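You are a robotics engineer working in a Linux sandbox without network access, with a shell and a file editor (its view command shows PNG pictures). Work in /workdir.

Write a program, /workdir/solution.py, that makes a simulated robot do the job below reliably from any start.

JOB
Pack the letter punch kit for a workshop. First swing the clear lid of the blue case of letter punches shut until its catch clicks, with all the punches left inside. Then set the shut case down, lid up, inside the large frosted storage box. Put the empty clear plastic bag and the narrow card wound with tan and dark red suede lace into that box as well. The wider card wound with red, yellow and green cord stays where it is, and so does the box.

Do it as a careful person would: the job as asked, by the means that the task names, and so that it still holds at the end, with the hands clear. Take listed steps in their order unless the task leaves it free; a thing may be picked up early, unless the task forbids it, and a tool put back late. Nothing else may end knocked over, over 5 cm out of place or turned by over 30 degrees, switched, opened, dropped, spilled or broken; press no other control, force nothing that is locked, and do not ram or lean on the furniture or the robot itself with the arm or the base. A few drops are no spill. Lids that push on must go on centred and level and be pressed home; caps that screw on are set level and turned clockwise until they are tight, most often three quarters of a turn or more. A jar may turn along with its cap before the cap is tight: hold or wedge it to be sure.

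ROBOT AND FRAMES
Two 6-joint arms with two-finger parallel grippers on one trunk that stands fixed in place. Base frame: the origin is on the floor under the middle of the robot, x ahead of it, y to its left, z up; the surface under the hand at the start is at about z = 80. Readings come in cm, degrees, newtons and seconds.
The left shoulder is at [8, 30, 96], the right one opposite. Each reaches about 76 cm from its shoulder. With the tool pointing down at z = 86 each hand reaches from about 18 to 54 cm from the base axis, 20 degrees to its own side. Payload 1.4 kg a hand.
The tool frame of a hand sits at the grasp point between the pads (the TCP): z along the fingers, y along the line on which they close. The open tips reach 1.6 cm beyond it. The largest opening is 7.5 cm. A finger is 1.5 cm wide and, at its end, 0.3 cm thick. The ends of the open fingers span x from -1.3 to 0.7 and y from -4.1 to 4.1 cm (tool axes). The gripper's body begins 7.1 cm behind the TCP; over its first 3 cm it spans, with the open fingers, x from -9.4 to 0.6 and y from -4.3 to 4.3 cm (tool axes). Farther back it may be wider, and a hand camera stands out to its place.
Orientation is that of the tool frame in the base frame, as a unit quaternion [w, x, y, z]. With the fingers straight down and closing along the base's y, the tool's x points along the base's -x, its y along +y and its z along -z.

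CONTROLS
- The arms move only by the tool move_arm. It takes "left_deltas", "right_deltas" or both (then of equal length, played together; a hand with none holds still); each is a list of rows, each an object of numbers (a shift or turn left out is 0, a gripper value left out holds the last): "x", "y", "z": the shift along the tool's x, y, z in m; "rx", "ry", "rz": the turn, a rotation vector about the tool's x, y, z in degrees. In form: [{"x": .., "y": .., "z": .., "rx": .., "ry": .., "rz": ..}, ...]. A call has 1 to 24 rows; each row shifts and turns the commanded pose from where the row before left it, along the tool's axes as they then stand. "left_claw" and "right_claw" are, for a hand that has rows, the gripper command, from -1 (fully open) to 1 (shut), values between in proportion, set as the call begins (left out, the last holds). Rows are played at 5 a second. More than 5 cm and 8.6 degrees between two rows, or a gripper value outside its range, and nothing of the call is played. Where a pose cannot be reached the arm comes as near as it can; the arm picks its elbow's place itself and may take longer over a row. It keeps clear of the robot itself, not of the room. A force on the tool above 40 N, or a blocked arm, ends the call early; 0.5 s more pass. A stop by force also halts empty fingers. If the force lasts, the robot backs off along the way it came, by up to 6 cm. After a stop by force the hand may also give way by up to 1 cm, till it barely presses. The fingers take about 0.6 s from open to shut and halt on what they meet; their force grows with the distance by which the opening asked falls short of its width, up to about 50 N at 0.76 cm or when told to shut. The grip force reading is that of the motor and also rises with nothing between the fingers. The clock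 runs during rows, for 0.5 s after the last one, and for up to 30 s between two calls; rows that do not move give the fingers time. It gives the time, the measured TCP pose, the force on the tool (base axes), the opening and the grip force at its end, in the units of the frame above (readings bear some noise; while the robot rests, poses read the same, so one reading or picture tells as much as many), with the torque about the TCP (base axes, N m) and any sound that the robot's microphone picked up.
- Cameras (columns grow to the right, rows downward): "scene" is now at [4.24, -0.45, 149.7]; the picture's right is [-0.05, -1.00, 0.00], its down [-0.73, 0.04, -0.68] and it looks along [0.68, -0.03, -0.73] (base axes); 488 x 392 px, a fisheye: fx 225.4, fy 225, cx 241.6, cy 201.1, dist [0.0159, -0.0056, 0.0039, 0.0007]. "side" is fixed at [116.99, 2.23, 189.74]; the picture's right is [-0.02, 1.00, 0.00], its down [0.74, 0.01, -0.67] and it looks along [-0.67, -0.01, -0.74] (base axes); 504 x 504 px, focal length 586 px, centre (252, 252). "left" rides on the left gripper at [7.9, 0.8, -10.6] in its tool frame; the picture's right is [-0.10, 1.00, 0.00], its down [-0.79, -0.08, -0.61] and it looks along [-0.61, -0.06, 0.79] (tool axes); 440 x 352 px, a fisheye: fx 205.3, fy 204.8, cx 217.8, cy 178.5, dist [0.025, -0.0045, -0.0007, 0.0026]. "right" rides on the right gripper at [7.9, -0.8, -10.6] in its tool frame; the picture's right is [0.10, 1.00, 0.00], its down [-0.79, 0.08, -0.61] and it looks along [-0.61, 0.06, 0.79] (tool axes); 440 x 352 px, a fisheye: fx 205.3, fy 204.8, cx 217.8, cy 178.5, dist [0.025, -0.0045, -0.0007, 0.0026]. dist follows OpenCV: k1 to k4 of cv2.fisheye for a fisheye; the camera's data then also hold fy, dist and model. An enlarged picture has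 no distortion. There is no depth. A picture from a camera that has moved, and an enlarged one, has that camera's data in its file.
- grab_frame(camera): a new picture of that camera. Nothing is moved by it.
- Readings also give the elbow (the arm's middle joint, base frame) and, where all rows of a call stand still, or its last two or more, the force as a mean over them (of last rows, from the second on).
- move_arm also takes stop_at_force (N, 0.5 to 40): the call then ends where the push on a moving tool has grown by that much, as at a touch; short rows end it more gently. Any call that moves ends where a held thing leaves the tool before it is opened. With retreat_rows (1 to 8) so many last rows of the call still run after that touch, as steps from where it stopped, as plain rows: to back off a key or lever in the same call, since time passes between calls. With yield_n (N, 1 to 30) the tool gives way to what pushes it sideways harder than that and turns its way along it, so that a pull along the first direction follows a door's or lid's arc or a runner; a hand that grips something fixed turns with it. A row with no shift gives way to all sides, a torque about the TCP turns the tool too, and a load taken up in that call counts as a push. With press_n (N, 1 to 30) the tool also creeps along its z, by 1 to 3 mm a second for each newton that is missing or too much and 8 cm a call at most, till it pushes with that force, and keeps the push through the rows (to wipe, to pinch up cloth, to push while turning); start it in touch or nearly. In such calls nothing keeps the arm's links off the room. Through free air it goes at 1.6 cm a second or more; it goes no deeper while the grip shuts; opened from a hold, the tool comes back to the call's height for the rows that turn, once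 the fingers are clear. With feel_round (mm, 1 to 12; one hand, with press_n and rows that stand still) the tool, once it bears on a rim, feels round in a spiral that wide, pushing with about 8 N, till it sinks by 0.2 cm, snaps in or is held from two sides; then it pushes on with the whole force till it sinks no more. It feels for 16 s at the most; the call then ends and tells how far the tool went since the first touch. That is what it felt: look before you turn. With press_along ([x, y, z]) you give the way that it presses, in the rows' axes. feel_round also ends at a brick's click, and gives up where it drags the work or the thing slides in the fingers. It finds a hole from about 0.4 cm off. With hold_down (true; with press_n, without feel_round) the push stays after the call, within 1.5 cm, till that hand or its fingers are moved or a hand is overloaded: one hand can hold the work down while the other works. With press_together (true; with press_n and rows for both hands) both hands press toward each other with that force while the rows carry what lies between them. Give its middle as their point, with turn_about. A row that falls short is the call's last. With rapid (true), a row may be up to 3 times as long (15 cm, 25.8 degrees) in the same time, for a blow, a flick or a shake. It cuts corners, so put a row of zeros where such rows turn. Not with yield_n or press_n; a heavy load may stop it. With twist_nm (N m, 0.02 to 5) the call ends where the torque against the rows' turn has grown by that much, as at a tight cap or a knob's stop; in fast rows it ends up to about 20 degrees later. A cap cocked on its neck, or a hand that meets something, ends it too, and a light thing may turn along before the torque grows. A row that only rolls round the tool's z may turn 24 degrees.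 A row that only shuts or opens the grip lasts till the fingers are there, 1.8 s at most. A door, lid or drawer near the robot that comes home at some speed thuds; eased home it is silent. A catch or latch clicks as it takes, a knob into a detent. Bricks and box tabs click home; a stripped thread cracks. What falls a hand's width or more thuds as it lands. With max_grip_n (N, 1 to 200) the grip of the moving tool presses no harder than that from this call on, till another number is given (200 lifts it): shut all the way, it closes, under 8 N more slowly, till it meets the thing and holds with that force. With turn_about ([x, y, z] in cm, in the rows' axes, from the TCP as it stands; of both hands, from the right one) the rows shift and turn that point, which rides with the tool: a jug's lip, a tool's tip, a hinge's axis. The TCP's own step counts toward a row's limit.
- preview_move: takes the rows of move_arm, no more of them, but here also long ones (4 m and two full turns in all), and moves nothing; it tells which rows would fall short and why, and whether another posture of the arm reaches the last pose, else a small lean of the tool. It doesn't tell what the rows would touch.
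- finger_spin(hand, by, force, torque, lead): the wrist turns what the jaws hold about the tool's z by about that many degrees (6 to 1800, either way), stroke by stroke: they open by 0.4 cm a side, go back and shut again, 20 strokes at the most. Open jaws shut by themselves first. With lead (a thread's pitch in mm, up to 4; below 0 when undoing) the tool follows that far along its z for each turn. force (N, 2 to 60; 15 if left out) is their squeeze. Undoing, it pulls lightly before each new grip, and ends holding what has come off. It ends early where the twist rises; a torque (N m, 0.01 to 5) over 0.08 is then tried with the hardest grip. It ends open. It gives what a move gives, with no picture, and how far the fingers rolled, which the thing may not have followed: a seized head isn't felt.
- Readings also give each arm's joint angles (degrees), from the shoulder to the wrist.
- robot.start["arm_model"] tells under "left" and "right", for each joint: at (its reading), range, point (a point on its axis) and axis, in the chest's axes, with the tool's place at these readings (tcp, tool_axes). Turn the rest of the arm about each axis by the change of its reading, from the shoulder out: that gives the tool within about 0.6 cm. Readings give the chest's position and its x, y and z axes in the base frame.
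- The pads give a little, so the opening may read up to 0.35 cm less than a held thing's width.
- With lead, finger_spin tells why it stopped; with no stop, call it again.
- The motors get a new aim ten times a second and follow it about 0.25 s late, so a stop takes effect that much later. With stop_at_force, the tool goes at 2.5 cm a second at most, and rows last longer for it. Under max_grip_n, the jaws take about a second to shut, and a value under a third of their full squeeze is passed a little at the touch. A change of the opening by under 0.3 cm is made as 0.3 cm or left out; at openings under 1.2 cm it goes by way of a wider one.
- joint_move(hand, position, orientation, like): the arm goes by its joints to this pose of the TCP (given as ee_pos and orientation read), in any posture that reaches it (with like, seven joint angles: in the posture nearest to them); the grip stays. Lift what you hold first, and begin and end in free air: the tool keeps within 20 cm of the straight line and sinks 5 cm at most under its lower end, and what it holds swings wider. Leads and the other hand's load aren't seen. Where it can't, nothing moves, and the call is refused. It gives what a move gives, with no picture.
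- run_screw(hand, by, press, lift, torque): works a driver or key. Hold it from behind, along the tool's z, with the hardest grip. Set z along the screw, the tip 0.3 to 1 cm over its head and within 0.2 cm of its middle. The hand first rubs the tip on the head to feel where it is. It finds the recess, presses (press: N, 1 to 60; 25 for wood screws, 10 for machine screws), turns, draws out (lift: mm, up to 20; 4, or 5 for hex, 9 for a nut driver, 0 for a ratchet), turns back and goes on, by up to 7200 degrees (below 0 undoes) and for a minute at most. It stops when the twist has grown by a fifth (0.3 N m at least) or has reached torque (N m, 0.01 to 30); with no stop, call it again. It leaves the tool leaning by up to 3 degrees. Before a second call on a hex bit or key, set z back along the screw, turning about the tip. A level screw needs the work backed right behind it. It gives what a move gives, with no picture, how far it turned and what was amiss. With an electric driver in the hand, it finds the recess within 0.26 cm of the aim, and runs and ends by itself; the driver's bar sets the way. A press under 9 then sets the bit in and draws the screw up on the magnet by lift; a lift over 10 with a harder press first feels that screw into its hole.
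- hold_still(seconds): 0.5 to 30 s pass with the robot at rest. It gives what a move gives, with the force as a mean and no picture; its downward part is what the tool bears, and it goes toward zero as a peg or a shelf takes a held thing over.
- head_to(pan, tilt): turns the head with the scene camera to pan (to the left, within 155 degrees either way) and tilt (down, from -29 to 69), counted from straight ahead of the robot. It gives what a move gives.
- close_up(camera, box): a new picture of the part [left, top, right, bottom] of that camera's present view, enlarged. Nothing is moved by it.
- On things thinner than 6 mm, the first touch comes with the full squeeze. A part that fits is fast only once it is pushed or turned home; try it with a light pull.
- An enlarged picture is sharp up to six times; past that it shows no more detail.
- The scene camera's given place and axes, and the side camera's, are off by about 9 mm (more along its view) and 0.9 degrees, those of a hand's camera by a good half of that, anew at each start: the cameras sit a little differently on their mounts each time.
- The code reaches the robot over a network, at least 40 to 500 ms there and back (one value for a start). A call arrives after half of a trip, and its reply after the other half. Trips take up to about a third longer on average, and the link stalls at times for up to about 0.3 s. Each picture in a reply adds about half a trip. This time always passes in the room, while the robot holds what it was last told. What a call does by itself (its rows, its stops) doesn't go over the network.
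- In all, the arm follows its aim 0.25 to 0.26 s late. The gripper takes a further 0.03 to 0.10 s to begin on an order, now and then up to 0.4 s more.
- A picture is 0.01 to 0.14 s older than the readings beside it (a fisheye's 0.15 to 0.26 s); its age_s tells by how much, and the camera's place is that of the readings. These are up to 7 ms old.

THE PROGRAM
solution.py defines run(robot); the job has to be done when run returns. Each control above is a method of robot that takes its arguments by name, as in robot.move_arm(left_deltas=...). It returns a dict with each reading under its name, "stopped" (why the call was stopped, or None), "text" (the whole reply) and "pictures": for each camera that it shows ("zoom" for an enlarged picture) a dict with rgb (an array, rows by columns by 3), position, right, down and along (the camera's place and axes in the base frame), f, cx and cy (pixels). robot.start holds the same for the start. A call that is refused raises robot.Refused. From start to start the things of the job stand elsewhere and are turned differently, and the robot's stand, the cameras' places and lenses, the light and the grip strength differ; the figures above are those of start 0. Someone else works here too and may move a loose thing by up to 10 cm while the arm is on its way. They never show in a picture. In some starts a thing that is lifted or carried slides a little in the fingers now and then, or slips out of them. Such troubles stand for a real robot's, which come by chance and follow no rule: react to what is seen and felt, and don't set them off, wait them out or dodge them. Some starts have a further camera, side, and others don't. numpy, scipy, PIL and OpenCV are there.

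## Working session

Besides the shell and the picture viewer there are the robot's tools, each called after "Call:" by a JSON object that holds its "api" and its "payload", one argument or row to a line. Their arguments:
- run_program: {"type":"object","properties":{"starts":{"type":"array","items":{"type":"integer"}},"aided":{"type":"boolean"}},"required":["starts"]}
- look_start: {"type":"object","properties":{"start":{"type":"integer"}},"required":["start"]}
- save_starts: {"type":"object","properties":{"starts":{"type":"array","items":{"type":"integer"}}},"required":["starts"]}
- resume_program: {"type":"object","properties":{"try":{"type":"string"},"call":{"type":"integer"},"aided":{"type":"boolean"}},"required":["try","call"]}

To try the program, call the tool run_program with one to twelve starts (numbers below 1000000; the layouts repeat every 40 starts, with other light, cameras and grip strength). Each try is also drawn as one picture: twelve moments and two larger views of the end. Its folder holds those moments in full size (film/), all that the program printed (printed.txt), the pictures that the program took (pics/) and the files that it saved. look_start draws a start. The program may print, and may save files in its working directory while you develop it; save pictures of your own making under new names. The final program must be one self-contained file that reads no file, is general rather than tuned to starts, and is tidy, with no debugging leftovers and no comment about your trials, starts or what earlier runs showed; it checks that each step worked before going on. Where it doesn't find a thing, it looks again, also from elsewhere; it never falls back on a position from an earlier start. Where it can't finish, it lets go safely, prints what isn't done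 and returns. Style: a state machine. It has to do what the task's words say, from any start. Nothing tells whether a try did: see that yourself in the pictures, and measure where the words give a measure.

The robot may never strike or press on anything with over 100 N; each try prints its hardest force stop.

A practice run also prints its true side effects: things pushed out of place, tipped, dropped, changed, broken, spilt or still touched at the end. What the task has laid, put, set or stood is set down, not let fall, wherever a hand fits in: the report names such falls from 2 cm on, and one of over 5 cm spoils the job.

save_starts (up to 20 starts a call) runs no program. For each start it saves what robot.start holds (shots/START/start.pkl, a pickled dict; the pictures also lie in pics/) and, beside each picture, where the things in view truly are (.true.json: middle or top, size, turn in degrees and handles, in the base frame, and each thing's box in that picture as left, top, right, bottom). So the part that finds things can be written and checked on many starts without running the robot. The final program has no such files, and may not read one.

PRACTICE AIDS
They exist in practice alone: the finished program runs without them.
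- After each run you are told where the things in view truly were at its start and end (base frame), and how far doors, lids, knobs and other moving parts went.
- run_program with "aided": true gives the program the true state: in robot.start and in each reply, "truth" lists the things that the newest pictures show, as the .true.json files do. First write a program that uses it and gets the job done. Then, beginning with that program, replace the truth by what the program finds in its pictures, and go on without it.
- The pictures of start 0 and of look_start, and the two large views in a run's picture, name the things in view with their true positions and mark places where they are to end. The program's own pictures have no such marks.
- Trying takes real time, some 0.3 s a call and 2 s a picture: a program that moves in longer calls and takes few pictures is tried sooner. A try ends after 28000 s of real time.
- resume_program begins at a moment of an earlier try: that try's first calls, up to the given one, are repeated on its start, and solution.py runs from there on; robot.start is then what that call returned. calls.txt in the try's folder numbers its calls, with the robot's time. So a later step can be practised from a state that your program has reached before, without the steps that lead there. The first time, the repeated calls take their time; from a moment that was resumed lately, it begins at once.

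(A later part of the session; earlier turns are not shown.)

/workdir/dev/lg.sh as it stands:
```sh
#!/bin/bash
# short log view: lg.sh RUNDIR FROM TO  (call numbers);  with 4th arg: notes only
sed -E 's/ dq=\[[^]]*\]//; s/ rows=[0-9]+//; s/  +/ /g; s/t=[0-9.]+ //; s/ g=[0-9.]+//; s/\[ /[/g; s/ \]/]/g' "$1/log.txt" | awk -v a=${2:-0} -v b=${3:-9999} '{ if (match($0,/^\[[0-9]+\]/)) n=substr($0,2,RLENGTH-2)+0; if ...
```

Call:
{"api": "run_program", "payload": {
  "starts": [110,112,113,114,115,116,117,118,119,120,121,122],
  "aided": true
}}

```text
start 110: the program ran to its end; ended at 490 s after 256 calls; force stops 0; side effects: none; picture: runs/021_start110/film.png
truly, at the start (base frame, cm): punch case lid middle [54.1, 0.0, 85.7], turned to 105.0 degrees (shut 0.0, open 105.0); letter punch case middle [47.3, 0.0, 81.4], turned -90.0 degrees; frosted storage box top [45.2, -38.2, 80.3], turned -83.0 degrees; clear cord bag middle [47.5, 19.0, 81.2]; frosted storage box middle [45.2, -38.2, 85.2], turned -83.0 degrees; suede lace card middle [50.1, 43.1, 81.2], turned 21.0 degrees; letter punch middle [45.5, 7.5, 82.6], turned -90.0 degrees; letter punch middle [45.5, -7.5, 82.6], turned -90.0 degrees; letter punch middle [47.5, 7.5, 82.6], turned -90.0 degrees; letter punch middle [47.5, -7.5, 82.6], turned -90.0 degrees; letter punch middle [49.5, 7.5, 82.6], turned -90.0 degrees; letter punch middle [45.5, 6.0, 82.6], turned -90.0 degrees; letter punch middle [49.5, -7.5, 82.6], turned -90.0 degrees; letter punch middle [45.5, -6.0, 82.6], turned -90.0 degrees; letter punch middle [47.5, 6.0, 82.6], turned -90.0 degrees; letter punch middle [47.5, -6.0, 82.6], turned -90.0 degrees
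truly, at the end (base frame, cm): punch case lid middle [47.4, -44.1, 85.1], turned to -0.0 degrees (shut 0.0, open 105.0); letter punch case middle [47.6, -44.0, 81.8], turned 97.0 degrees; frosted storage box top [45.2, -38.2, 80.3], turned -83.0 degrees; clear cord bag middle [44.5, -31.5, 80.8]; frosted storage box middle [45.2, -38.2, 85.2], turned -83.0 degrees; suede lace card middle [44.3, -29.6, 82.0], turned 8.0 degrees; letter punch middle [45.8, -47.3, 83.0], turned 97.0 degrees; letter punch middle [46.0, -48.8, 83.0], turned 97.0 degrees; letter punch middle [45.6, -45.8, 83.0], turned 97.0 degrees; letter punch middle [46.2, -50.3, 83.0], turned 97.0 degrees; letter punch middle [45.4, -44.3, 83.0], turned 97.0 degrees; letter punch middle [46.4, -51.8, 83.0], turned 97.0 degrees; letter punch middle [45.2, -42.8, 83.0], turned 97.0 degrees; letter punch middle [45.0, -41.3, 83.0], turned 97.0 degrees; letter punch middle [44.9, -39.8, 83.0], turned 97.0 degrees
truly, parts that move: punch case lid turns from 0 (shut) to 105 (open) degrees: 105 at the start, -0 to 105 on the way, -0 at the end; coil winder crank turns from 0 (shut) to 360 (open) degrees: 0 at the start, 0 to 0 on the way, 0 at the end; copper wire reel turns from 0 (shut) to 360 (open) degrees: 0 at the start, 0 to 0 on the way, 0 at the end; spray bottle trigger turns from 0 (shut) to 20 (open) degrees: -0 at the start, -0 to -0 on the way, -0 at the end; ultrasonic cleaner start key slides from 0 (shut) to 2 (open) mm: -0 at the start, -0 to -0 on the way, -0 at the end; punch guide turns from 0 (shut) to 100 (open) degrees: -0 at the start, -0 to -0 on the way, -0 at the end
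The kit is packed.

start 112: the program ran to its end; ended at 670 s after 370 calls; force stops 0; side effects: none; picture: runs/021_start112/film.png
truly, at the start (base frame, cm): punch case lid middle [54.1, 0.0, 85.7], turned to 105.0 degrees (shut 0.0, open 105.0); letter punch case middle [47.3, 0.0, 81.4], turned -90.0 degrees; frosted storage box top [46.9, -31.8, 80.3], turned -109.0 degrees; clear cord bag middle [47.5, 19.0, 81.2]; frosted storage box middle [46.9, -31.8, 85.2], turned -109.0 degrees; suede lace card middle [50.8, 41.1, 81.2], turned 105.0 degrees; letter punch middle [45.5, 7.5, 82.6], turned -90.0 degrees; letter punch middle [47.5, 7.5, 82.6], turned -90.0 degrees; letter punch middle [49.5, 7.5, 82.6], turned -90.0 degrees; letter punch middle [45.5, 6.0, 82.6], turned -90.0 degrees; letter punch middle [47.5, 6.0, 82.6], turned -90.0 degrees; letter punch middle [49.5, 6.0, 82.6], turned -90.0 degrees; letter punch middle [45.5, 4.5, 82.6], turned -90.0 degrees; letter punch middle [47.5, 4.5, 82.6], turned -90.0 degrees; letter punch middle [45.5, -7.5, 82.6], turned -90.0 degrees; letter punch middle [49.5, 4.5, 82.6], turned -90.0 degrees
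truly, at the end (base frame, cm): punch case lid middle [50.3, -27.0, 85.1], turned to -0.0 degrees (shut 0.0, open 105.0); letter punch case middle [50.5, -27.1, 81.8], turned 70.0 degrees; frosted storage box top [46.9, -31.8, 80.3], turned -109.0 degrees; clear cord bag middle [45.9, -40.7, 81.8]; frosted storage box middle [46.9, -31.8, 85.2], turned -109.0 degrees; suede lace card middle [40.9, -40.7, 82.2], turned 162.0 degrees
truly, parts that move: punch case lid turns from 0 (shut) to 105 (open) degrees: 105 at the start, -0 to 105 on the way, -0 at the end; coil winder crank turns from 0 (shut) to 360 (open) degrees: 0 at the start, 0 to 0 on the way, 0 at the end; copper wire reel turns from 0 (shut) to 360 (open) degrees: 0 at the start, 0 to 0 on the way, 0 at the end; spray bottle trigger turns from 0 (shut) to 20 (open) degrees: -0 at the start, -0 to -0 on the way, -0 at the end
Not done: the card was not seen in the box

start 113: the program ran to its end; ended at 506 s after 288 calls; force stops 0; side effects: none; picture: runs/021_start113/film.png
truly, at the start (base frame, cm): punch case lid middle [44.1, 10.0, 85.7], turned to 105.0 degrees (shut 0.0, open 105.0); letter punch case middle [37.3, 10.0, 81.4], turned -90.0 degrees; frosted storage box top [37.9, -26.0, 80.3], turned -81.0 degrees; clear cord bag middle [37.5, 29.0, 81.2]; frosted storage box middle [37.9, -26.0, 85.2], turned -81.0 degrees; suede lace card middle [36.4, 40.7, 81.2], turned -85.0 degrees; letter punch middle [39.5, 17.5, 82.6], turned -90.0 degrees; letter punch middle [37.5, 17.5, 82.6], turned -90.0 degrees; letter punch middle [35.5, 17.5, 82.6], turned -90.0 degrees; letter punch middle [39.5, 16.0, 82.6], turned -90.0 degrees; letter punch middle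 [37.5, 16.0, 82.6], turned -90.0 degrees; letter punch middle [35.5, 16.0, 82.6], turned -90.0 degrees; letter punch middle [39.5, 14.5, 82.6], turned -90.0 degrees; letter punch middle [37.5, 14.5, 82.6], turned -90.0 degrees; letter punch middle [35.5, 14.5, 82.6], turned -90.0 degrees; letter punch middle [39.5, 13.0, 82.6], turned -90.0 degrees
truly, at the end (base frame, cm): punch case lid middle [36.6, -20.0, 85.1], turned to -0.0 degrees (shut 0.0, open 105.0); letter punch case middle [36.5, -20.1, 81.8], turned -82.0 degrees; frosted storage box top [37.9, -26.0, 80.3], turned -81.0 degrees; clear cord bag middle [42.4, -34.7, 81.1]; frosted storage box middle [37.9, -26.0, 85.2], turned -81.0 degrees; suede lace card middle [39.1, -35.3, 81.7], turned 9.0 degrees; letter punch middle [35.8, -27.8, 83.0], turned -82.0 degrees; letter punch middle [35.6, -26.3, 83.0], turned -82.0 degrees; letter punch middle [35.4, -24.8, 83.0], turned -82.0 degrees
truly, parts that move: punch case lid turns from 0 (shut) to 105 (open) degrees: 105 at the start, -0 to 105 on the way, -0 at the end; coil winder crank turns from 0 (shut) to 360 (open) degrees: 0 at the start, 0 to 0 on the way, 0 at the end; copper wire reel turns from 0 (shut) to 360 (open) degrees: 0 at the start, 0 to 0 on the way, 0 at the end; punch guide turns from 0 (shut) to 100 (open) degrees: -0 at the start, -0 to -0 on the way, -0 at the end
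The kit is packed.

start 114: the program ran to its end; ended at 513 s after 262 calls; force stops 0; side effects: none; picture: runs/021_start114/film.png
truly, at the start (base frame, cm): punch case lid middle [49.1, 5.0, 85.7], turned to 105.0 degrees (shut 0.0, open 105.0); letter punch case middle [42.3, 5.0, 81.4], turned -90.0 degrees; frosted storage box top [39.3, -31.4, 80.3], turned 103.0 degrees; clear cord bag middle [42.5, 24.0, 81.2]; frosted storage box middle [39.3, -31.4, 85.2], turned 103.0 degrees; suede lace card middle [40.5, 50.1, 81.2], turned 49.0 degrees; letter punch middle [40.5, 12.5, 82.6], turned -90.0 degrees; letter punch middle [42.5, 12.5, 82.6], turned -90.0 degrees; letter punch middle [44.5, 12.5, 82.6], turned -90.0 degrees; letter punch middle [40.5, 11.0, 82.6], turned -90.0 degrees; letter punch middle [42.5, 11.0, 82.6], turned -90.0 degrees; letter punch middle [44.5, 11.0, 82.6], turned -90.0 degrees; letter punch middle [40.5, 9.5, 82.6], turned -90.0 degrees; letter punch middle [42.5, 9.5, 82.6], turned -90.0 degrees; letter punch middle [44.5, 9.5, 82.6], turned -90.0 degrees; letter punch middle [40.5, 8.0, 82.6], turned -90.0 degrees
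truly, at the end (base frame, cm): punch case lid middle [38.3, -25.0, 85.1], turned to -0.0 degrees (shut 0.0, open 105.0); letter punch case middle [38.1, -25.1, 81.8], turned -78.0 degrees; frosted storage box top [39.3, -31.4, 80.3], turned 103.0 degrees; clear cord bag middle [45.8, -39.4, 81.8]; frosted storage box middle [39.3, -31.4, 85.2], turned 103.0 degrees; suede lace card middle [40.9, -39.3, 81.8], turned -171.0 degrees; letter punch middle [38.0, -32.8, 83.0], turned -78.0 degrees; letter punch middle [37.6, -31.4, 83.0], turned -78.0 degrees; letter punch middle [37.3, -29.9, 83.0], turned -78.0 degrees; letter punch middle [37.0, -28.4, 83.0], turned -78.0 degrees; letter punch middle [39.9, -32.4, 83.0], turned -78.0 degrees; letter punch middle [36.7, -27.0, 83.0], turned -78.0 degrees; letter punch middle [39.6, -30.9, 83.0], turned -78.0 degrees; letter punch middle [36.3, -25.5, 83.0], turned -78.0 degrees; letter punch middle [38.9, -28.0, 83.0], turned -78.0 degrees; letter punch middle [36.0, -24.0, 83.0], turned -77.0 degrees
truly, parts that move: punch case lid turns from 0 (shut) to 105 (open) degrees: 105 at the start, -0 to 105 on the way, -0 at the end; coil winder crank turns from 0 (shut) to 360 (open) degrees: 0 at the start, 0 to 0 on the way, 0 at the end; spray bottle trigger turns from 0 (shut) to 20 (open) degrees: -0 at the start, -0 to -0 on the way, -0 at the end
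The kit is packed.

start 115: the program ran to its end; ended at 508 s after 221 calls; force stops 0; side effects: none; picture: runs/021_start115/film.png
truly, at the start (base frame, cm): punch case lid middle [44.1, 0.0, 85.7], turned to 105.0 degrees (shut 0.0, open 105.0); letter punch case middle [37.3, 0.0, 81.4], turned -90.0 degrees; frosted storage box top [36.4, -27.9, 80.3], turned -78.0 degrees; clear cord bag middle [37.5, 19.0, 81.2]; frosted storage box middle [36.4, -27.9, 85.2], turned -78.0 degrees; suede lace card middle [39.6, 31.5, 81.2], turned -101.0 degrees; letter punch middle [39.5, 7.5, 82.6], turned -90.0 degrees; letter punch middle [37.5, 7.5, 82.6], turned -90.0 degrees; letter punch middle [39.5, -7.5, 82.6], turned -90.0 degrees; letter punch middle [37.5, -7.5, 82.6], turned -90.0 degrees; letter punch middle [35.5, 7.5, 82.6], turned -90.0 degrees; letter punch middle [35.5, -7.5, 82.6], turned -90.0 degrees; copper ring middle [57.2, 44.5, 80.7], turned -90.0 degrees; letter punch middle [39.5, 6.0, 82.6], turned -90.0 degrees; letter punch middle [37.5, 6.0, 82.6], turned -90.0 degrees; letter punch middle [39.5, -6.0, 82.6], turned -90.0 degrees
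truly, at the end (base frame, cm): punch case lid middle [35.5, -20.9, 85.1], turned to -0.0 degrees (shut 0.0, open 105.0); letter punch case middle [35.6, -20.8, 81.8], turned 102.0 degrees; clear cord bag middle [38.2, -36.5, 80.8]; frosted storage box middle [36.4, -27.9, 85.2], turned -79.0 degrees; suede lace card middle [38.4, -35.5, 81.7], turned -171.0 degrees; letter punch middle [34.9, -28.7, 83.0], turned 102.0 degrees; letter punch middle [34.7, -27.2, 83.0], turned 102.0 degrees; letter punch middle [34.3, -25.7, 83.0], turned 102.0 degrees; letter punch middle [37.0, -28.2, 83.0], turned 102.0 degrees; letter punch middle [34.0, -24.2, 83.0], turned 102.0 degrees; letter punch middle [36.7, -26.8, 83.0], turned 102.0 degrees; letter punch middle [33.7, -22.8, 83.0], turned 102.0 degrees; letter punch middle [36.4, -25.3, 83.0], turned 102.0 degrees; letter punch middle [39.0, -27.8, 83.0], turned 102.0 degrees
truly, parts that move: punch case lid turns from 0 (shut) to 105 (open) degrees: 105 at the start, -0 to 105 on the way, -0 at the end
The kit is packed.

start 116: the program ran to its end; ended at 463 s after 247 calls; force stops 0; side effects: none; picture: runs/021_start116/film.png
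truly, at the start (base frame, cm): punch case lid middle [49.1, 5.0, 85.7], turned to 105.0 degrees (shut 0.0, open 105.0); letter punch case middle [42.3, 5.0, 81.4], turned -90.0 degrees; frosted storage box top [45.2, -26.4, 80.3], turned 95.0 degrees; clear cord bag middle [42.5, 24.0, 81.2]; frosted storage box middle [45.2, -26.4, 85.2], turned 95.0 degrees; suede lace card middle [37.9, 49.1, 81.2], turned -125.0 degrees; letter punch middle [40.5, 12.5, 82.6], turned -90.0 degrees; letter punch middle [42.5, 12.5, 82.6], turned -90.0 degrees; letter punch middle [44.5, 12.5, 82.6], turned -90.0 degrees; letter punch middle [40.5, 11.0, 82.6], turned -90.0 degrees; letter punch middle [42.5, 11.0, 82.6], turned -90.0 degrees; letter punch middle [44.5, 11.0, 82.6], turned -90.0 degrees; letter punch middle [40.5, 9.5, 82.6], turned -90.0 degrees; letter punch middle [42.5, 9.5, 82.6], turned -90.0 degrees; letter punch middle [44.5, 9.5, 82.6], turned -90.0 degrees; letter punch middle [40.5, 8.0, 82.6], turned -90.0 degrees
truly, at the end (base frame, cm): punch case lid middle [44.5, -20.4, 85.1], turned to -0.0 degrees (shut 0.0, open 105.0); letter punch case middle [44.4, -20.5, 81.8], turned -86.0 degrees; frosted storage box top [45.2, -26.4, 80.3], turned 95.0 degrees; clear cord bag middle [43.3, -35.6, 80.8]; frosted storage box middle [45.2, -26.4, 85.2], turned 95.0 degrees; suede lace card middle [45.5, -35.8, 81.8], turned -177.0 degrees
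truly, parts that move: punch case lid turns from 0 (shut) to 105 (open) degrees: 105 at the start, -0 to 105 on the way, -0 at the end; coil winder crank turns from 0 (shut) to 360 (open) degrees: 0 at the start, 0 to 0 on the way, 0 at the end; copper wire reel turns from 0 (shut) to 360 (open) degrees: 0 at the start, 0 to 0 on the way, 0 at the end; punch guide turns from 0 (shut) to 100 (open) degrees: -0 at the start, -0 to -0 on the way, -0 at the end; spray bottle trigger turns from 0 (shut) to 20 (open) degrees: -0 at the start, -0 to -0 on the way, -0 at the end
The kit is packed.

start 117: the program ran to its end; ended at 785 s after 388 calls; force stops 0; side effects: none; picture: runs/021_start117/film.png
truly, at the start (base frame, cm): punch case lid middle [49.1, 5.0, 85.7], turned to 105.0 degrees (shut 0.0, open 105.0); letter punch case middle [42.3, 5.0, 81.4], turned -90.0 degrees; frosted storage box top [37.2, -22.7, 80.3], turned -86.0 degrees; clear cord bag middle [42.5, 24.0, 81.2]; frosted storage box middle [37.2, -22.7, 85.2], turned -86.0 degrees; suede lace card middle [48.4, 50.3, 81.2], turned -80.0 degrees; letter punch middle [40.5, 12.5, 82.6], turned -90.0 degrees; letter punch middle [42.5, 12.5, 82.6], turned -90.0 degrees; letter punch middle [44.5, 12.5, 82.6], turned -90.0 degrees; letter punch middle [40.5, 11.0, 82.6], turned -90.0 degrees; letter punch middle [42.5, 11.0, 82.6], turned -90.0 degrees; letter punch middle [44.5, 11.0, 82.6], turned -90.0 degrees; letter punch middle [40.5, 9.5, 82.6], turned -90.0 degrees; letter punch middle [42.5, 9.5, 82.6], turned -90.0 degrees; letter punch middle [44.5, 9.5, 82.6], turned -90.0 degrees; letter punch middle [40.5, 8.0, 82.6], turned -90.0 degrees
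truly, at the end (base frame, cm): punch case lid middle [37.3, -15.8, 85.1], turned to -0.0 degrees (shut 0.0, open 105.0); letter punch case middle [37.4, -15.8, 81.8], turned 95.0 degrees; clear cord bag middle [38.8, -31.1, 82.3]; frosted storage box middle [37.2, -22.7, 85.2], turned -86.0 degrees; suede lace card middle [48.4, 50.3, 81.2], turned -80.0 degrees
truly, parts that move: punch case lid turns from 0 (shut) to 105 (open) degrees: 105 at the start, -0 to 105 on the way, -0 at the end; coil winder crank turns from 0 (shut) to 360 (open) degrees: 0 at the start, 0 to 0 on the way, 0 at the end; copper wire reel turns from 0 (shut) to 360 (open) degrees: 0 at the start, 0 to 0 on the way, 0 at the end; spray bottle trigger turns from 0 (shut) to 20 (open) degrees: -0 at the start, -0 to -0 on the way, -0 at the end
Not done: the card was not seen in the box

start 118: the program ran to its end; ended at 563 s after 269 calls; force stops 0; side effects: none; picture: runs/021_start118/film.png
truly, at the start (base frame, cm): punch case lid middle [54.1, 0.0, 85.7], turned to 105.0 degrees (shut 0.0, open 105.0); letter punch case middle [47.3, 0.0, 81.4], turned -90.0 degrees; frosted storage box top [48.7, -32.0, 80.3], turned -97.0 degrees; clear cord bag middle [47.5, 19.0, 81.2]; frosted storage box middle [48.7, -32.0, 85.2], turned -97.0 degrees; suede lace card middle [43.7, 38.8, 81.2], turned -39.0 degrees; letter punch middle [45.5, 7.5, 82.6], turned -90.0 degrees; letter punch middle [47.5, 7.5, 82.6], turned -90.0 degrees; letter punch middle [49.5, 7.5, 82.6], turned -90.0 degrees; letter punch middle [45.5, 6.0, 82.6], turned -90.0 degrees; letter punch middle [47.5, 6.0, 82.6], turned -90.0 degrees; letter punch middle [49.5, 6.0,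 82.6], turned -90.0 degrees; letter punch middle [45.5, 4.5, 82.6], turned -90.0 degrees; letter punch middle [45.5, -7.5, 82.6], turned -90.0 degrees; letter punch middle [47.5, 4.5, 82.6], turned -90.0 degrees; letter punch middle [49.5, 4.5, 82.6], turned -90.0 degrees
truly, at the end (base frame, cm): punch case lid middle [49.3, -25.8, 85.1], turned to -0.0 degrees (shut 0.0, open 105.0); letter punch case middle [49.1, -25.8, 81.8], turned -98.0 degrees; frosted storage box top [48.7, -32.0, 80.3], turned -97.0 degrees; clear cord bag middle [49.8, -41.0, 80.9]; frosted storage box middle [48.7, -32.0, 85.2], turned -97.0 degrees; suede lace card middle [47.2, -40.7, 81.8], turned 169.0 degrees
truly, parts that move: punch case lid turns from 0 (shut) to 105 (open) degrees: 105 at the start, -0 to 105 on the way, -0 at the end; coil winder crank turns from 0 (shut) to 360 (open) degrees: 0 at the start, 0 to 0 on the way, 0 at the end; copper wire reel turns from 0 (shut) to 360 (open) degrees: 0 at the start, 0 to 0 on the way, 0 at the end
The kit is packed.

start 119: the program ran to its end; ended at 243 s after 121 calls; force stops 0; side effects: none; picture: runs/021_start119/film.png
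truly, at the start (base frame, cm): punch case lid middle [49.1, 5.0, 85.7], turned to 105.0 degrees (shut 0.0, open 105.0); letter punch case middle [42.3, 5.0, 81.4], turned -90.0 degrees; frosted storage box top [39.8, -25.3, 80.3], turned -88.0 degrees; clear cord bag middle [42.5, 24.0, 81.2]; frosted storage box middle [39.8, -25.3, 85.2], turned -88.0 degrees; suede lace card middle [37.9, 48.1, 81.2], turned -123.0 degrees; letter punch middle [40.5, 12.5, 82.6], turned -90.0 degrees; letter punch middle [42.5, 12.5, 82.6], turned -90.0 degrees; letter punch middle [44.5, 12.5, 82.6], turned -90.0 degrees; letter punch middle [40.5, 11.0, 82.6], turned -90.0 degrees; letter punch middle [42.5, 11.0, 82.6], turned -90.0 degrees; letter punch middle [44.5, 11.0, 82.6], turned -90.0 degrees; letter punch middle [40.5, 9.5, 82.6], turned -90.0 degrees; letter punch middle [42.5, 9.5, 82.6], turned -90.0 degrees; letter punch middle [44.5, 9.5, 82.6], turned -90.0 degrees; letter punch middle [40.5, 8.0, 82.6], turned -90.0 degrees
truly, at the end (base frame, cm): punch case lid middle [40.0, -19.4, 85.1], turned to -0.0 degrees (shut 0.0, open 105.0); letter punch case middle [39.8, -19.5, 81.8], turned -88.0 degrees; frosted storage box top [39.7, -25.8, 80.3], turned -88.0 degrees; clear cord bag middle [42.5, 24.0, 81.2]; frosted storage box middle [39.7, -25.8, 85.2], turned -88.0 degrees; suede lace card middle [37.9, 48.1, 81.2], turned -123.0 degrees
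truly, parts that move: punch case lid turns from 0 (shut) to 105 (open) degrees: 105 at the start, -0 to 105 on the way, -0 at the end; coil winder crank turns from 0 (shut) to 360 (open) degrees: 0 at the start, 0 to 0 on the way, 0 at the end
Not done: the bag was not seen in the box; the card was not seen in the box

start 120: the program ran to its end; ended at 649 s after 326 calls; force stops 0; side effects: none; picture: runs/021_start120/film.png
truly, at the start (base frame, cm): punch case lid middle [49.1, 5.0, 85.7], turned to 105.0 degrees (shut 0.0, open 105.0); letter punch case middle [42.3, 5.0, 81.4], turned -90.0 degrees; frosted storage box top [37.9, -24.3, 80.3], turned -93.0 degrees; clear cord bag middle [42.5, 24.0, 81.2]; frosted storage box middle [37.9, -24.3, 85.2], turned -93.0 degrees; suede lace card middle [33.9, 41.3, 81.2], turned -62.0 degrees; letter punch middle [40.5, 12.5, 82.6], turned -90.0 degrees; letter punch middle [42.5, 12.5, 82.6], turned -90.0 degrees; letter punch middle [44.5, 12.5, 82.6], turned -90.0 degrees; letter punch middle [40.5, 11.0, 82.6], turned -90.0 degrees; letter punch middle [42.5, 11.0, 82.6], turned -90.0 degrees; letter punch middle [44.5, 11.0, 82.6], turned -90.0 degrees; letter punch middle [40.5, 9.5, 82.6], turned -90.0 degrees; letter punch middle [42.5, 9.5, 82.6], turned -90.0 degrees; letter punch middle [44.5, 9.5, 82.6], turned -90.0 degrees; letter punch middle [40.5, 8.0, 82.6], turned -90.0 degrees
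truly, at the end (base frame, cm): punch case lid middle [39.3, -18.2, 85.1], turned to -0.0 degrees (shut 0.0, open 105.0); letter punch case middle [39.5, -18.2, 81.8], turned 87.0 degrees; frosted storage box top [37.9, -24.3, 80.3], turned -93.0 degrees; clear cord bag middle [38.4, -33.5, 80.8]; frosted storage box middle [37.9, -24.3, 85.2], turned -93.0 degrees; suede lace card middle [36.5, -33.0, 81.8], turned 175.0 degrees; letter punch middle [36.9, -25.6, 83.0], turned 87.0 degrees
truly, parts that move: punch case lid turns from 0 (shut) to 105 (open) degrees: 105 at the start, -0 to 105 on the way, -0 at the end; coil winder crank turns from 0 (shut) to 360 (open) degrees: 0 at the start, 0 to 0 on the way, 0 at the end; copper wire reel turns from 0 (shut) to 360 (open) degrees: 0 at the start, 0 to 0 on the way, 0 at the end
The kit is packed.

start 121: the program ran to its end; ended at 626 s after 349 calls; force stops 0; side effects: none; picture: runs/021_start121/film.png
truly, at the start (base frame, cm): punch case lid middle [49.1, 5.0, 85.7], turned to 105.0 degrees (shut 0.0, open 105.0); letter punch case middle [42.3, 5.0, 81.4], turned -90.0 degrees; frosted storage box top [37.9, -22.9, 80.3], turned 102.0 degrees; clear cord bag middle [42.5, 24.0, 81.2]; frosted storage box middle [37.9, -22.9, 85.2], turned 102.0 degrees; suede lace card middle [46.4, 49.2, 81.2], turned -132.0 degrees; letter punch middle [40.5, 12.5, 82.6], turned -90.0 degrees; letter punch middle [42.5, 12.5, 82.6], turned -90.0 degrees; letter punch middle [44.5, 12.5, 82.6], turned -90.0 degrees; letter punch middle [40.5, 11.0, 82.6], turned -90.0 degrees; letter punch middle [42.5, 11.0, 82.6], turned -90.0 degrees; letter punch middle [44.5, 11.0, 82.6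], turned -90.0 degrees; letter punch middle [40.5, 9.5, 82.6], turned -90.0 degrees; letter punch middle [42.5, 9.5, 82.6], turned -90.0 degrees; letter punch middle [44.5, 9.5, 82.6], turned -90.0 degrees; letter punch middle [40.5, 8.0, 82.6], turned -90.0 degrees
truly, at the end (base frame, cm): punch case lid middle [36.5, -16.9, 85.1], turned to -0.0 degrees (shut 0.0, open 105.0); letter punch case middle [36.7, -16.9, 81.8], turned 102.0 degrees; frosted storage box top [37.9, -22.9, 80.3], turned 102.0 degrees; clear cord bag middle [36.4, -31.9, 81.4]; frosted storage box middle [37.9, -22.9, 85.2], turned 102.0 degrees; suede lace card middle [40.3, -31.4, 81.7], turned -173.0 degrees
truly, parts that move: punch case lid turns from 0 (shut) to 105 (open) degrees: 105 at the start, -0 to 105 on the way, -0 at the end; coil winder crank turns from 0 (shut) to 360 (open) degrees: 0 at the start, 0 to 0 on the way, 0 at the end; copper wire reel turns from 0 (shut) to 360 (open) degrees: 0 at the start, 0 to 0 on the way, 0 at the end; spray bottle trigger turns from 0 (shut) to 20 (open) degrees: -0 at the start, -0 to -0 on the way, -0 at the end; ultrasonic cleaner start key slides from 0 (shut) to 2 (open) mm: -0 at the start, -0 to -0 on the way, -0 at the end
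The kit is packed.

start 122: the program ran to its end; ended at 570 s after 293 calls; force stops 0; side effects: none; picture: runs/021_start122/film.png
truly, at the start (base frame, cm): punch case lid middle [49.1, 5.0, 85.7], turned to 105.0 degrees (shut 0.0, open 105.0); letter punch case middle [42.3, 5.0, 81.4], turned -90.0 degrees; frosted storage box top [40.8, -27.8, 80.3], turned -91.0 degrees; clear cord bag middle [42.5, 24.0, 81.2]; frosted storage box middle [40.8, -27.8, 85.2], turned -91.0 degrees; suede lace card middle [44.3, 43.9, 81.2], turned -1.0 degrees; letter punch middle [40.5, 12.5, 82.6], turned -90.0 degrees; letter punch middle [42.5, 12.5, 82.6], turned -90.0 degrees; letter punch middle [44.5, 12.5, 82.6], turned -90.0 degrees; letter punch middle [40.5, 11.0, 82.6], turned -90.0 degrees; letter punch middle [42.5, 11.0, 82.6], turned -90.0 degrees; letter punch middle [44.5, 11.0, 82.6], turned -90.0 degrees; letter punch middle [40.5, 9.5, 82.6], turned -90.0 degrees; letter punch middle [42.5, 9.5, 82.6], turned -90.0 degrees; letter punch middle [44.5, 9.5, 82.6], turned -90.0 degrees; letter punch middle [40.5, 8.0, 82.6], turned -90.0 degrees
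truly, at the end (base frame, cm): punch case lid middle [39.8, -21.3, 85.1], turned to -0.0 degrees (shut 0.0, open 105.0); letter punch case middle [39.6, -21.4, 81.8], turned -91.0 degrees; frosted storage box top [40.8, -27.8, 80.3], turned -91.0 degrees; clear cord bag middle [41.8, -36.1, 80.9]; frosted storage box middle [40.8, -27.8, 85.2], turned -91.0 degrees; suede lace card middle [42.7, -36.2, 81.9], turned 175.0 degrees; letter punch middle [37.8, -28.9, 83.0], turned -90.0 degrees
truly, parts that move: punch case lid turns from 0 (shut) to 105 (open) degrees: 105 at the start, -0 to 105 on the way, -0 at the end; coil winder crank turns from 0 (shut) to 360 (open) degrees: 0 at the start, 0 to 0 on the way, 0 at the end; copper wire reel turns from 0 (shut) to 360 (open) degrees: 0 at the start, 0 to 0 on the way, 0 at the end; spray bottle trigger turns from 0 (shut) to 20 (open) degrees: -0 at the start, -0 to -0 on the way, -0 at the end; ultrasonic cleaner start key slides from 0 (shut) to 2 (open) mm: -0 at the start, -0 to -0 on the way, -0 at the end
The kit is packed.
```

```bash
cd /workdir; echo ---112; W=150 dev/lg.sh runs/021_start112 285 400 n; echo ---119; W=150 dev/lg.sh runs/021_start119 76 130 n
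```

```text
---112
 > hand box 0.73 <46.87 -31.74 79.65 y-22.0>
== APPROACH card right src [37.5 -0.2 80.] 2 tgt [44.4 -38.7 80.3] 161 box tilt 25
 > hand wide 0.65 <36.51 -5.05 80.00 y0.2>
 > hand card 0.65 <36.48 -5.04 80.00 y0.7>
== ALIGN
 > hand card 0.47 <36.82 -5.54 80.00 y1.1>
 > align 4.20 -0.13 [0.13 -0.45 -3.24] [0.25 0.36 0.6]
 > hand card 0.41 <37.09 -5.59 80.00 y-0.0>
 > align 1.60 -0.26 [0.26 -0.01 0.06] [-0.32 0.44 -1.24]
== GRASP
 > grasped [-0.08 -2.09 1.91]
== LIFT
== CARRY
[306] TRUTH CARD [[42.5, -41.9, 97.1], 153.0, 17]
 > box moved 0.74 0.74 <47.03 -29.76 80.60 y-19.4>
== SET_DOWN
[307] right p=[44.43, -38.34, 85.65] lag=[0. 0. 0.] [0. 0. 0.] F=[0.4, 1.1, -0.6] w=3.36 stopped in row 14 (right hand): the held thing left the tool;
== RECOVER
== SURVEY
[313] TRUTH BAG [[45.9, -40.7, 81.8], 85.1] CARD [[40.9, -40.7, 82.2], 162.0, 16]
 > box 0.80 <46.87 -29.76 80.75 y-19.4>
 > case 0.58 <49.37 -24.83 80.30 y-22.2> 0.72 <50.50 -25.18 80.30 y160.1> 0.78
 > card 0.52 <41.97 -39.59 80.00 y160.9>
 > card 0.42 <60.96 19.78 80.00 y-89.6>
 > card 0.41 <60.92 12.51 80.00 y-88.9>
 > bag 0.50 <70.31 47.62 80.00 y0.0>
 > film 0.17 <45.12 -38.17 80.30 y0.0>
== SEARCH
 > card 0.49 <40.80 -39.34 80.00 y161.1>
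 > card 0.44 <59.84 35.85 80.00 y-91.0>
 > card 0.41 <59.71 31.77 80.00 y-89.7>
 > card 0.55 <43.20 -40.16 80.00 y160.3>
 > card 0.45 <25.05 39.70 80.00 y-104.0>
 > card 0.41 <61.91 21.92 80.00 y-89.9>
 > card 0.54 <42.03 -39.51 80.00 y160.9>
 > card 0.43 <60.99 36.13 80.00 y-90.2>
 > card 0.42 <60.85 19.85 80.00 y-89.2>
 > card 0.52 <41.98 -39.59 80.00 y160.6>
 > card 0.42 <60.97 19.79 80.00 y-90.0>
 > card 0.45 <24.70 42.07 80.00 y-106.1>
 > card 0.50 <62.91 5.66 80.00 y-170.6>
 > card 0.41 <24.98 -5.41 80.00 y-66.6>
 > card 0.43 <56.43 33.71 80.00 y-93.2>
 > card 0.38 <55.42 -16.79 80.00 y-87.0>
 > card 0.40 <26.54 65.85 80.00 y28.5>
 > card 0.41 <55.34 20.42 80.00 y-89.0>
 > card 0.52 <61.26 -7.17 80.00 y-4.1>
 > card 0.42 <65.26 22.06 80.00 y146.4>
 > card 0.41 <21.22 32.62 80.00 y-3.5>
 > card 0.55 <38.47 -39.01 80.00 y161.2>
 > card 0.40 <60.29 16.63 80.00 y-96.9>
 > card 0.40 <59.48 9.71 80.00 y-96.3>
== GIVE_UP
---119
 > hand label 0.62 <42.51 5.92 80.55 y-0.4 t[1.5 -1.3]>
 > align 1.60 0.06 [-0.04 -0.01 -0.71] [0.77 -0.1 -0.08]
 > hand label 0.84 <42.42 5.96 80.53 y-0.4 t[1.6 -0.7]>
 > align 0.80 0.03 [-0.03 0.04 -0.11] [0.91 0.42 -0.07]
== GRASP
 > grasped [-0.1 0.79 2.5]
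== LIFT
[91] TRUTH LID [[41.8, 4.1, 98.9], 0.1] CASE [[41.8, 4.2, 95.7], -90.0, 4] BOX [[39.7, -25.8, 85.2], -88.0, 0]
 > held 0.66 <0.00 -0.09 -0.10 y-0.1 t[0.9 0.3]>
== CARRY
[93] TRUTH LID [[39.7, -19.6, 101.9], 0.1] CASE [[39.4, -19.7, 98.7], -88.0, 4]
 > box moved 0.60 0.60 <39.11 -26.21 83.75 y2.7>
[96] TRUTH CASE [[39.3, -19.7, 98.7], -88.0, 4]
 > held 0.65 <0.00 0.01 -0.00 y-0.0 t[0.1 0.]>
== SET_DOWN
[100] TRUTH LID [[39.5, -21.4, 87.2], 0.1] CASE [[39.3, -21.4, 83.9], -88.0, 1]
 > held 0.67 <0.01 -0.00 0.00 y0.1 t[0.1 -0.1]>
 > set down [0.22 0.11 0.07]
== RELEASE
== SURVEY
[114] TRUTH LID [[40.0, -19.4, 85.1], -0.0] CASE [[39.8, -19.5, 81.8], -88.0, 0]
 > box 0.70 <41.41 -27.12 78.92 y2.2>
 > box 0.51 <26.22 -20.23 78.52 y0.3>
 > box 0.42 <26.07 -18.90 79.18 y0.4>
 > box 0.40 <26.00 -26.50 79.51 y0.3>
 > case 0.27 <39.11 -21.03 80.30 y-9.9> 0.56 <41.93 -21.48 80.30 y1.5> 0.73
 > card 0.66 <38.80 48.22 80.00 y-121.3>
 > bag 0.82 <66.98 64.31 80.00 y0.0>
 > plan bag -0.33 -0.33
== GIVE_UP
```

```bash
cd /workdir; echo ---117; W=150 dev/lg.sh runs/021_start117 95 400 n | grep -vE "> (align|hand label|hand card)|== (ALIGN|GRASP|SURVEY|SIGHT)" | head -150
```

```text
---117
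 > grasped [-0.28 -0.04 2.73]
== LIFT
== CARRY
== SET_DOWN
 > set down [0.96 -0.34 0.26]
== RELEASE
[135] TRUTH LID [[42.9, 4.6, 84.7], -0.0] CASE [[43.0, 4.5, 81.4], -2.0, 0]
 > box 0.94 <35.71 -24.29 79.96 y4.3>
 > case 0.36 <41.58 2.50 80.00 y-91.1> 0.78 <41.26 2.83 80.00 y88.3> 0.84
 > card 0.64 <45.58 46.42 80.00 y-79.3>
 > bag 0.80 <40.57 21.12 80.00 y0.0>
 > plan case 1.56 1.56
 > hand box 0.76 <37.42 -22.46 79.86 y5.8>
== APPROACH case right src [41.3 2.8 80.] 88 tgt [35.2 -17.8 80.3] -176 box tilt 20
 > hand wide 0.80 <43.00 5.02 80.00 y89.8>
 > hand case 0.78 <42.91 5.07 80.00 y90.0>
 > grasped [0.05 -0.08 2.47]
== LIFT
[170] TRUTH LID [[41.7, 3.6, 99.5], 0.1] CASE [[42.0, 3.7, 96.3], -2.0, 7]
 > held 0.67 <-0.15 -0.19 -0.03 y-0.5 t[-1.1 1.7]>
== CARRY
[172] TRUTH LID [[36.9, -16.3, 102.2], 0.1] CASE [[36.8, -16.2, 98.9], 95.0, 4]
 > box moved 0.67 0.62 <35.63 -24.25 80.03 y4.1>
 > held 0.58 <0.14 -0.23 -0.03 y0.4 t[-4.4 -1.5]>
== SET_DOWN
[178] TRUTH LID [[36.8, -18.2, 87.3], 0.1] CASE [[36.9, -18.3, 84.1], 94.0, 1]
 > held 0.70 <-0.12 0.02 -0.06 y-0.1 t[0.2 1.3]>
 > set down [0.66 0.38 0.06]
== RELEASE
[192] TRUTH LID [[37.3, -15.8, 85.1], -0.0] CASE [[37.4, -15.8, 81.8], 95.0, 0]
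 > box 0.91 <35.65 -24.16 80.14 y3.9>
 > case 0.45 <34.28 -17.77 80.30 y-7.5> 0.76 <34.63 -17.48 80.30 y-177.0> 0.53
 > card 0.64 <45.58 46.43 80.00 y-79.3>
 > bag 0.85 <40.48 21.14 80.00 y0.0>
 > plan bag 0.45 1.10
== APPROACH bag left src [40.5 21.1 80.] 0 tgt [37. 3. 80.] 90 table tilt 15
 > hand bag 0.71 <43.42 24.19 80.00 y0.0>
 > grasped [0.01 -0.02 1.94]
== LIFT
== CARRY
== SET_DOWN
 > set down [0.08 -0. 0.24]
== RELEASE
[226] TRUTH BAG [[39.9, 7.4, 81.6], 84.6]
 > box 0.91 <35.61 -24.17 80.18 y3.9>
 > case 0.45 <34.28 -17.77 80.30 y-7.4> 0.76 <34.63 -17.48 80.30 y-177.0> 0.57
 > card 0.64 <45.57 46.43 80.00 y-79.6>
 > bag 0.80 <38.62 5.36 80.00 y0.0>
 > film 0.01 <37.65 -24.39 80.30 y0.0>
 > plan bag 1.91 1.91
 > hand box 0.72 <37.50 -22.62 80.09 y5.1>
== APPROACH bag right src [38.6 5.4 80.] 75 tgt [36.3 -32.8 80.3] 4 box tilt 30
 > hand bag 0.76 <39.89 7.50 80.00 y0.0>
 > grasped [-0.21 -0.03 1.87]
== LIFT
== CARRY
[253] TRUTH BAG [[38.5, -31.5, 100.9], 104.5]
 > box moved 0.85 0.85 <35.62 -24.16 80.18 y3.9>
== SET_DOWN
 > set down [0.07 -0.03 0.12]
== RELEASE
[264] TRUTH BAG [[38.8, -31.1, 82.3], 85.5]
 > box 0.88 <35.62 -24.16 80.20 y3.9>
 > case 0.44 <34.27 -17.74 80.30 y-7.7> 0.76 <34.63 -17.48 80.30 y-177.0> 0.58
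 > card 0.64 <45.58 46.42 80.00 y-79.4>
 > bag 0.55 <60.82 58.70 80.00 y0.0>
 > film 0.11 <37.27 -31.88 80.30 y0.0>
 > plan card 0.04 1.08
== APPROACH card left src [45.6 46.4 80.] -79 tgt [37. 3. 80.] -120 table tilt 15
 > hand wide 0.67 <48.25 51.74 80.00 y-77.2>
== RECOVER
 > box 0.87 <35.61 -24.17 80.18 y3.9>
 > case 0.44 <34.27 -17.74 80.30 y-7.6> 0.76 <34.63 -17.48 80.30 y-176.9> 0.52
 > card 0.64 <45.58 46.43 80.00 y-79.3>
 > bag 0.55 <33.91 -60.00 80.00 y0.0>
 > film 0.11 <37.28 -32.01 80.30 y0.0>
 > plan card 0.04 1.08
== APPROACH card left src [45.6 46.4 80.] -79 tgt [37. 3. 80.] -120 table tilt 15
 > hand wide 0.67 <48.27 51.73 80.00 y-77.9>
== RECOVER
 > box 0.88 <35.62 -24.16 80.17 y3.9>
 > case 0.44 <34.28 -17.73 80.30 y-7.6> 0.76 <34.62 -17.47 80.30 y-177.1> 0.57
 > card 0.64 <45.58 46.44 80.00 y-79.3>
 > bag 0.55 <60.83 58.79 80.00 y0.0>
 > film 0.11 <37.53 -32.27 80.30 y0.0>
 > plan card 0.04 1.08
== APPROACH card left src [45.6 46.4 80.] -79 tgt [37. 3. 80.] -105 table tilt 0
 > hand wide 0.67 <48.29 51.70 80.00 y-77.1>
== RECOVER
 > box 0.88 <35.61 -24.16 80.20 y3.9>
 > case 0.44 <34.28 -17.73 80.30 y-7.6> 0.76 <34.62 -17.47 80.30 y-177.1> 0.57
 > card 0.64 <45.58 46.42 80.00 y-79.4>
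 > bag 0.56 <60.86 58.64 80.00 y0.0>
 > film 0.11 <37.19 -31.88 80.30 y0.0>
 > plan card 0.04 1.08
== APPROACH card left src [45.6 46.4 80.] -79 tgt [37. 3. 80.] -105 table tilt 0
 > hand wide 0.67 <48.26 51.74 80.00 y-77.8>
== RECOVER
 > box 0.87 <35.67 -24.18 80.12 y4.1>
 > case 0.45 <34.27 -17.73 80.30 y-7.7> 0.76 <34.63 -17.47 80.30 y-177.2> 0.47
 > card 0.64 <45.58 46.42 80.00 y-79.3>
 > bag 0.55 <60.82 58.71 80.00 y0.0>
 > film 0.11 <37.33 -32.18 80.30 y0.0>
 > plan card 0.04 1.08
== APPROACH card left src [45.6 46.4 80.] -79 tgt [37. 3. 80.] -120 table tilt 30
 > hand wide 0.68 <48.32 51.77 80.00 y-77.5>
== RECOVER
 > box 0.88 <35.64 -24.17 80.16 y4.0>
 > case 0.44 <34.27 -17.73 80.30 y-7.6> 0.76 <34.62 -17.47 80.30 y-177.1> 0.57
 > card 0.64 <45.58 46.42 80.00 y-79.3>
 > bag 0.55 <60.81 58.80 80.00 y0.0>
 > film 0.11 <37.23 -31.81 80.30 y0.0>
 > plan card 0.04 1.08
== APPROACH card left src [45.6 46.4 80.] -79 tgt [37. 3. 80.] -120 table tilt 30
 > hand wide 0.67 <48.30 51.73 80.00 y-77.5>
== RECOVER
 > box 0.87 <35.62 -24.17 80.17 y3.9>
 > case 0.44 <34.27 -17.72 80.30 y-7.8> 0.76 <34.63 -17.47 80.30 y-177.2> 0.56
 > card 0.64 <45.57 46.42 80.00 y-79.3>
 > bag 0.55 <60.87 58.64 80.00 y0.0>
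 > film 0.11 <37.50 -32.37 80.30 y0.0>
 > plan card 0.04 1.08
== APPROACH card left src [45.6 46.4 80.] -79 tgt [37. 3. 80.] -120 table tilt 15
 > hand wide 0.67 <48.30 51.72 80.00 y-77.5>
== RECOVER
 > box 0.87 <35.62 -24.17 80.17 y3.9>
 > case 0.44 <34.28 -17.73 80.30 y-7.7> 0.76 <34.62 -17.47 80.30 y-177.0> 0.57
 > card 0.64 <45.57 46.42 80.00 y-79.3>
 > bag 0.55 <60.81 58.75 80.00 y0.0>
 > film 0.11 <37.39 -32.14 80.30 y0.0>
 > plan card -0.04 1.08
== APPROACH card left src [45.6 46.4 80.] -79 tgt [37. 3. 80.] -105 table tilt 0
 > hand wide 0.67 <48.25 51.77 80.00 y-77.4>
== RECOVER
 > box 0.88 <35.61 -24.16 80.20 y3.8>
 > case 0.44 <34.27 -17.72 80.30 y-7.7> 0.76 <34.62 -17.49 80.30 y-177.1> 0.57
 > card 0.64 <45.59 46.43 80.00 y-79.3>
 > bag 0.55 <60.83 58.81 80.00 y0.0>
 > film 0.10 <37.49 -32.22 80.30 y0.0>
 > plan card -0.04 1.08
== APPROACH card left src [45.6 46.4 80.] -79 tgt [37. 3. 80.] -120 table tilt 30
 > hand wide 0.67 <48.27 51.71 80.00 y-77.8>
== RECOVER
 > box 0.88 <35.62 -24.16 80.17 y3.9>
 > case 0.44 <34.28 -17.72 80.30 y-7.7> 0.76 <34.64 -17.48 80.30 y-177.0> 0.47
 > card 0.64 <45.58 46.42 80.00 y-79.3>
 > bag 0.55 <60.84 58.68 80.00 y0.0>
 > film 0.11 <37.10 -31.34 80.30 y0.0>
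 > plan card -0.04 1.08
== APPROACH card left src [45.6 46.4 80.] -79 tgt [37. 3. 80.] -120 table tilt 15
```

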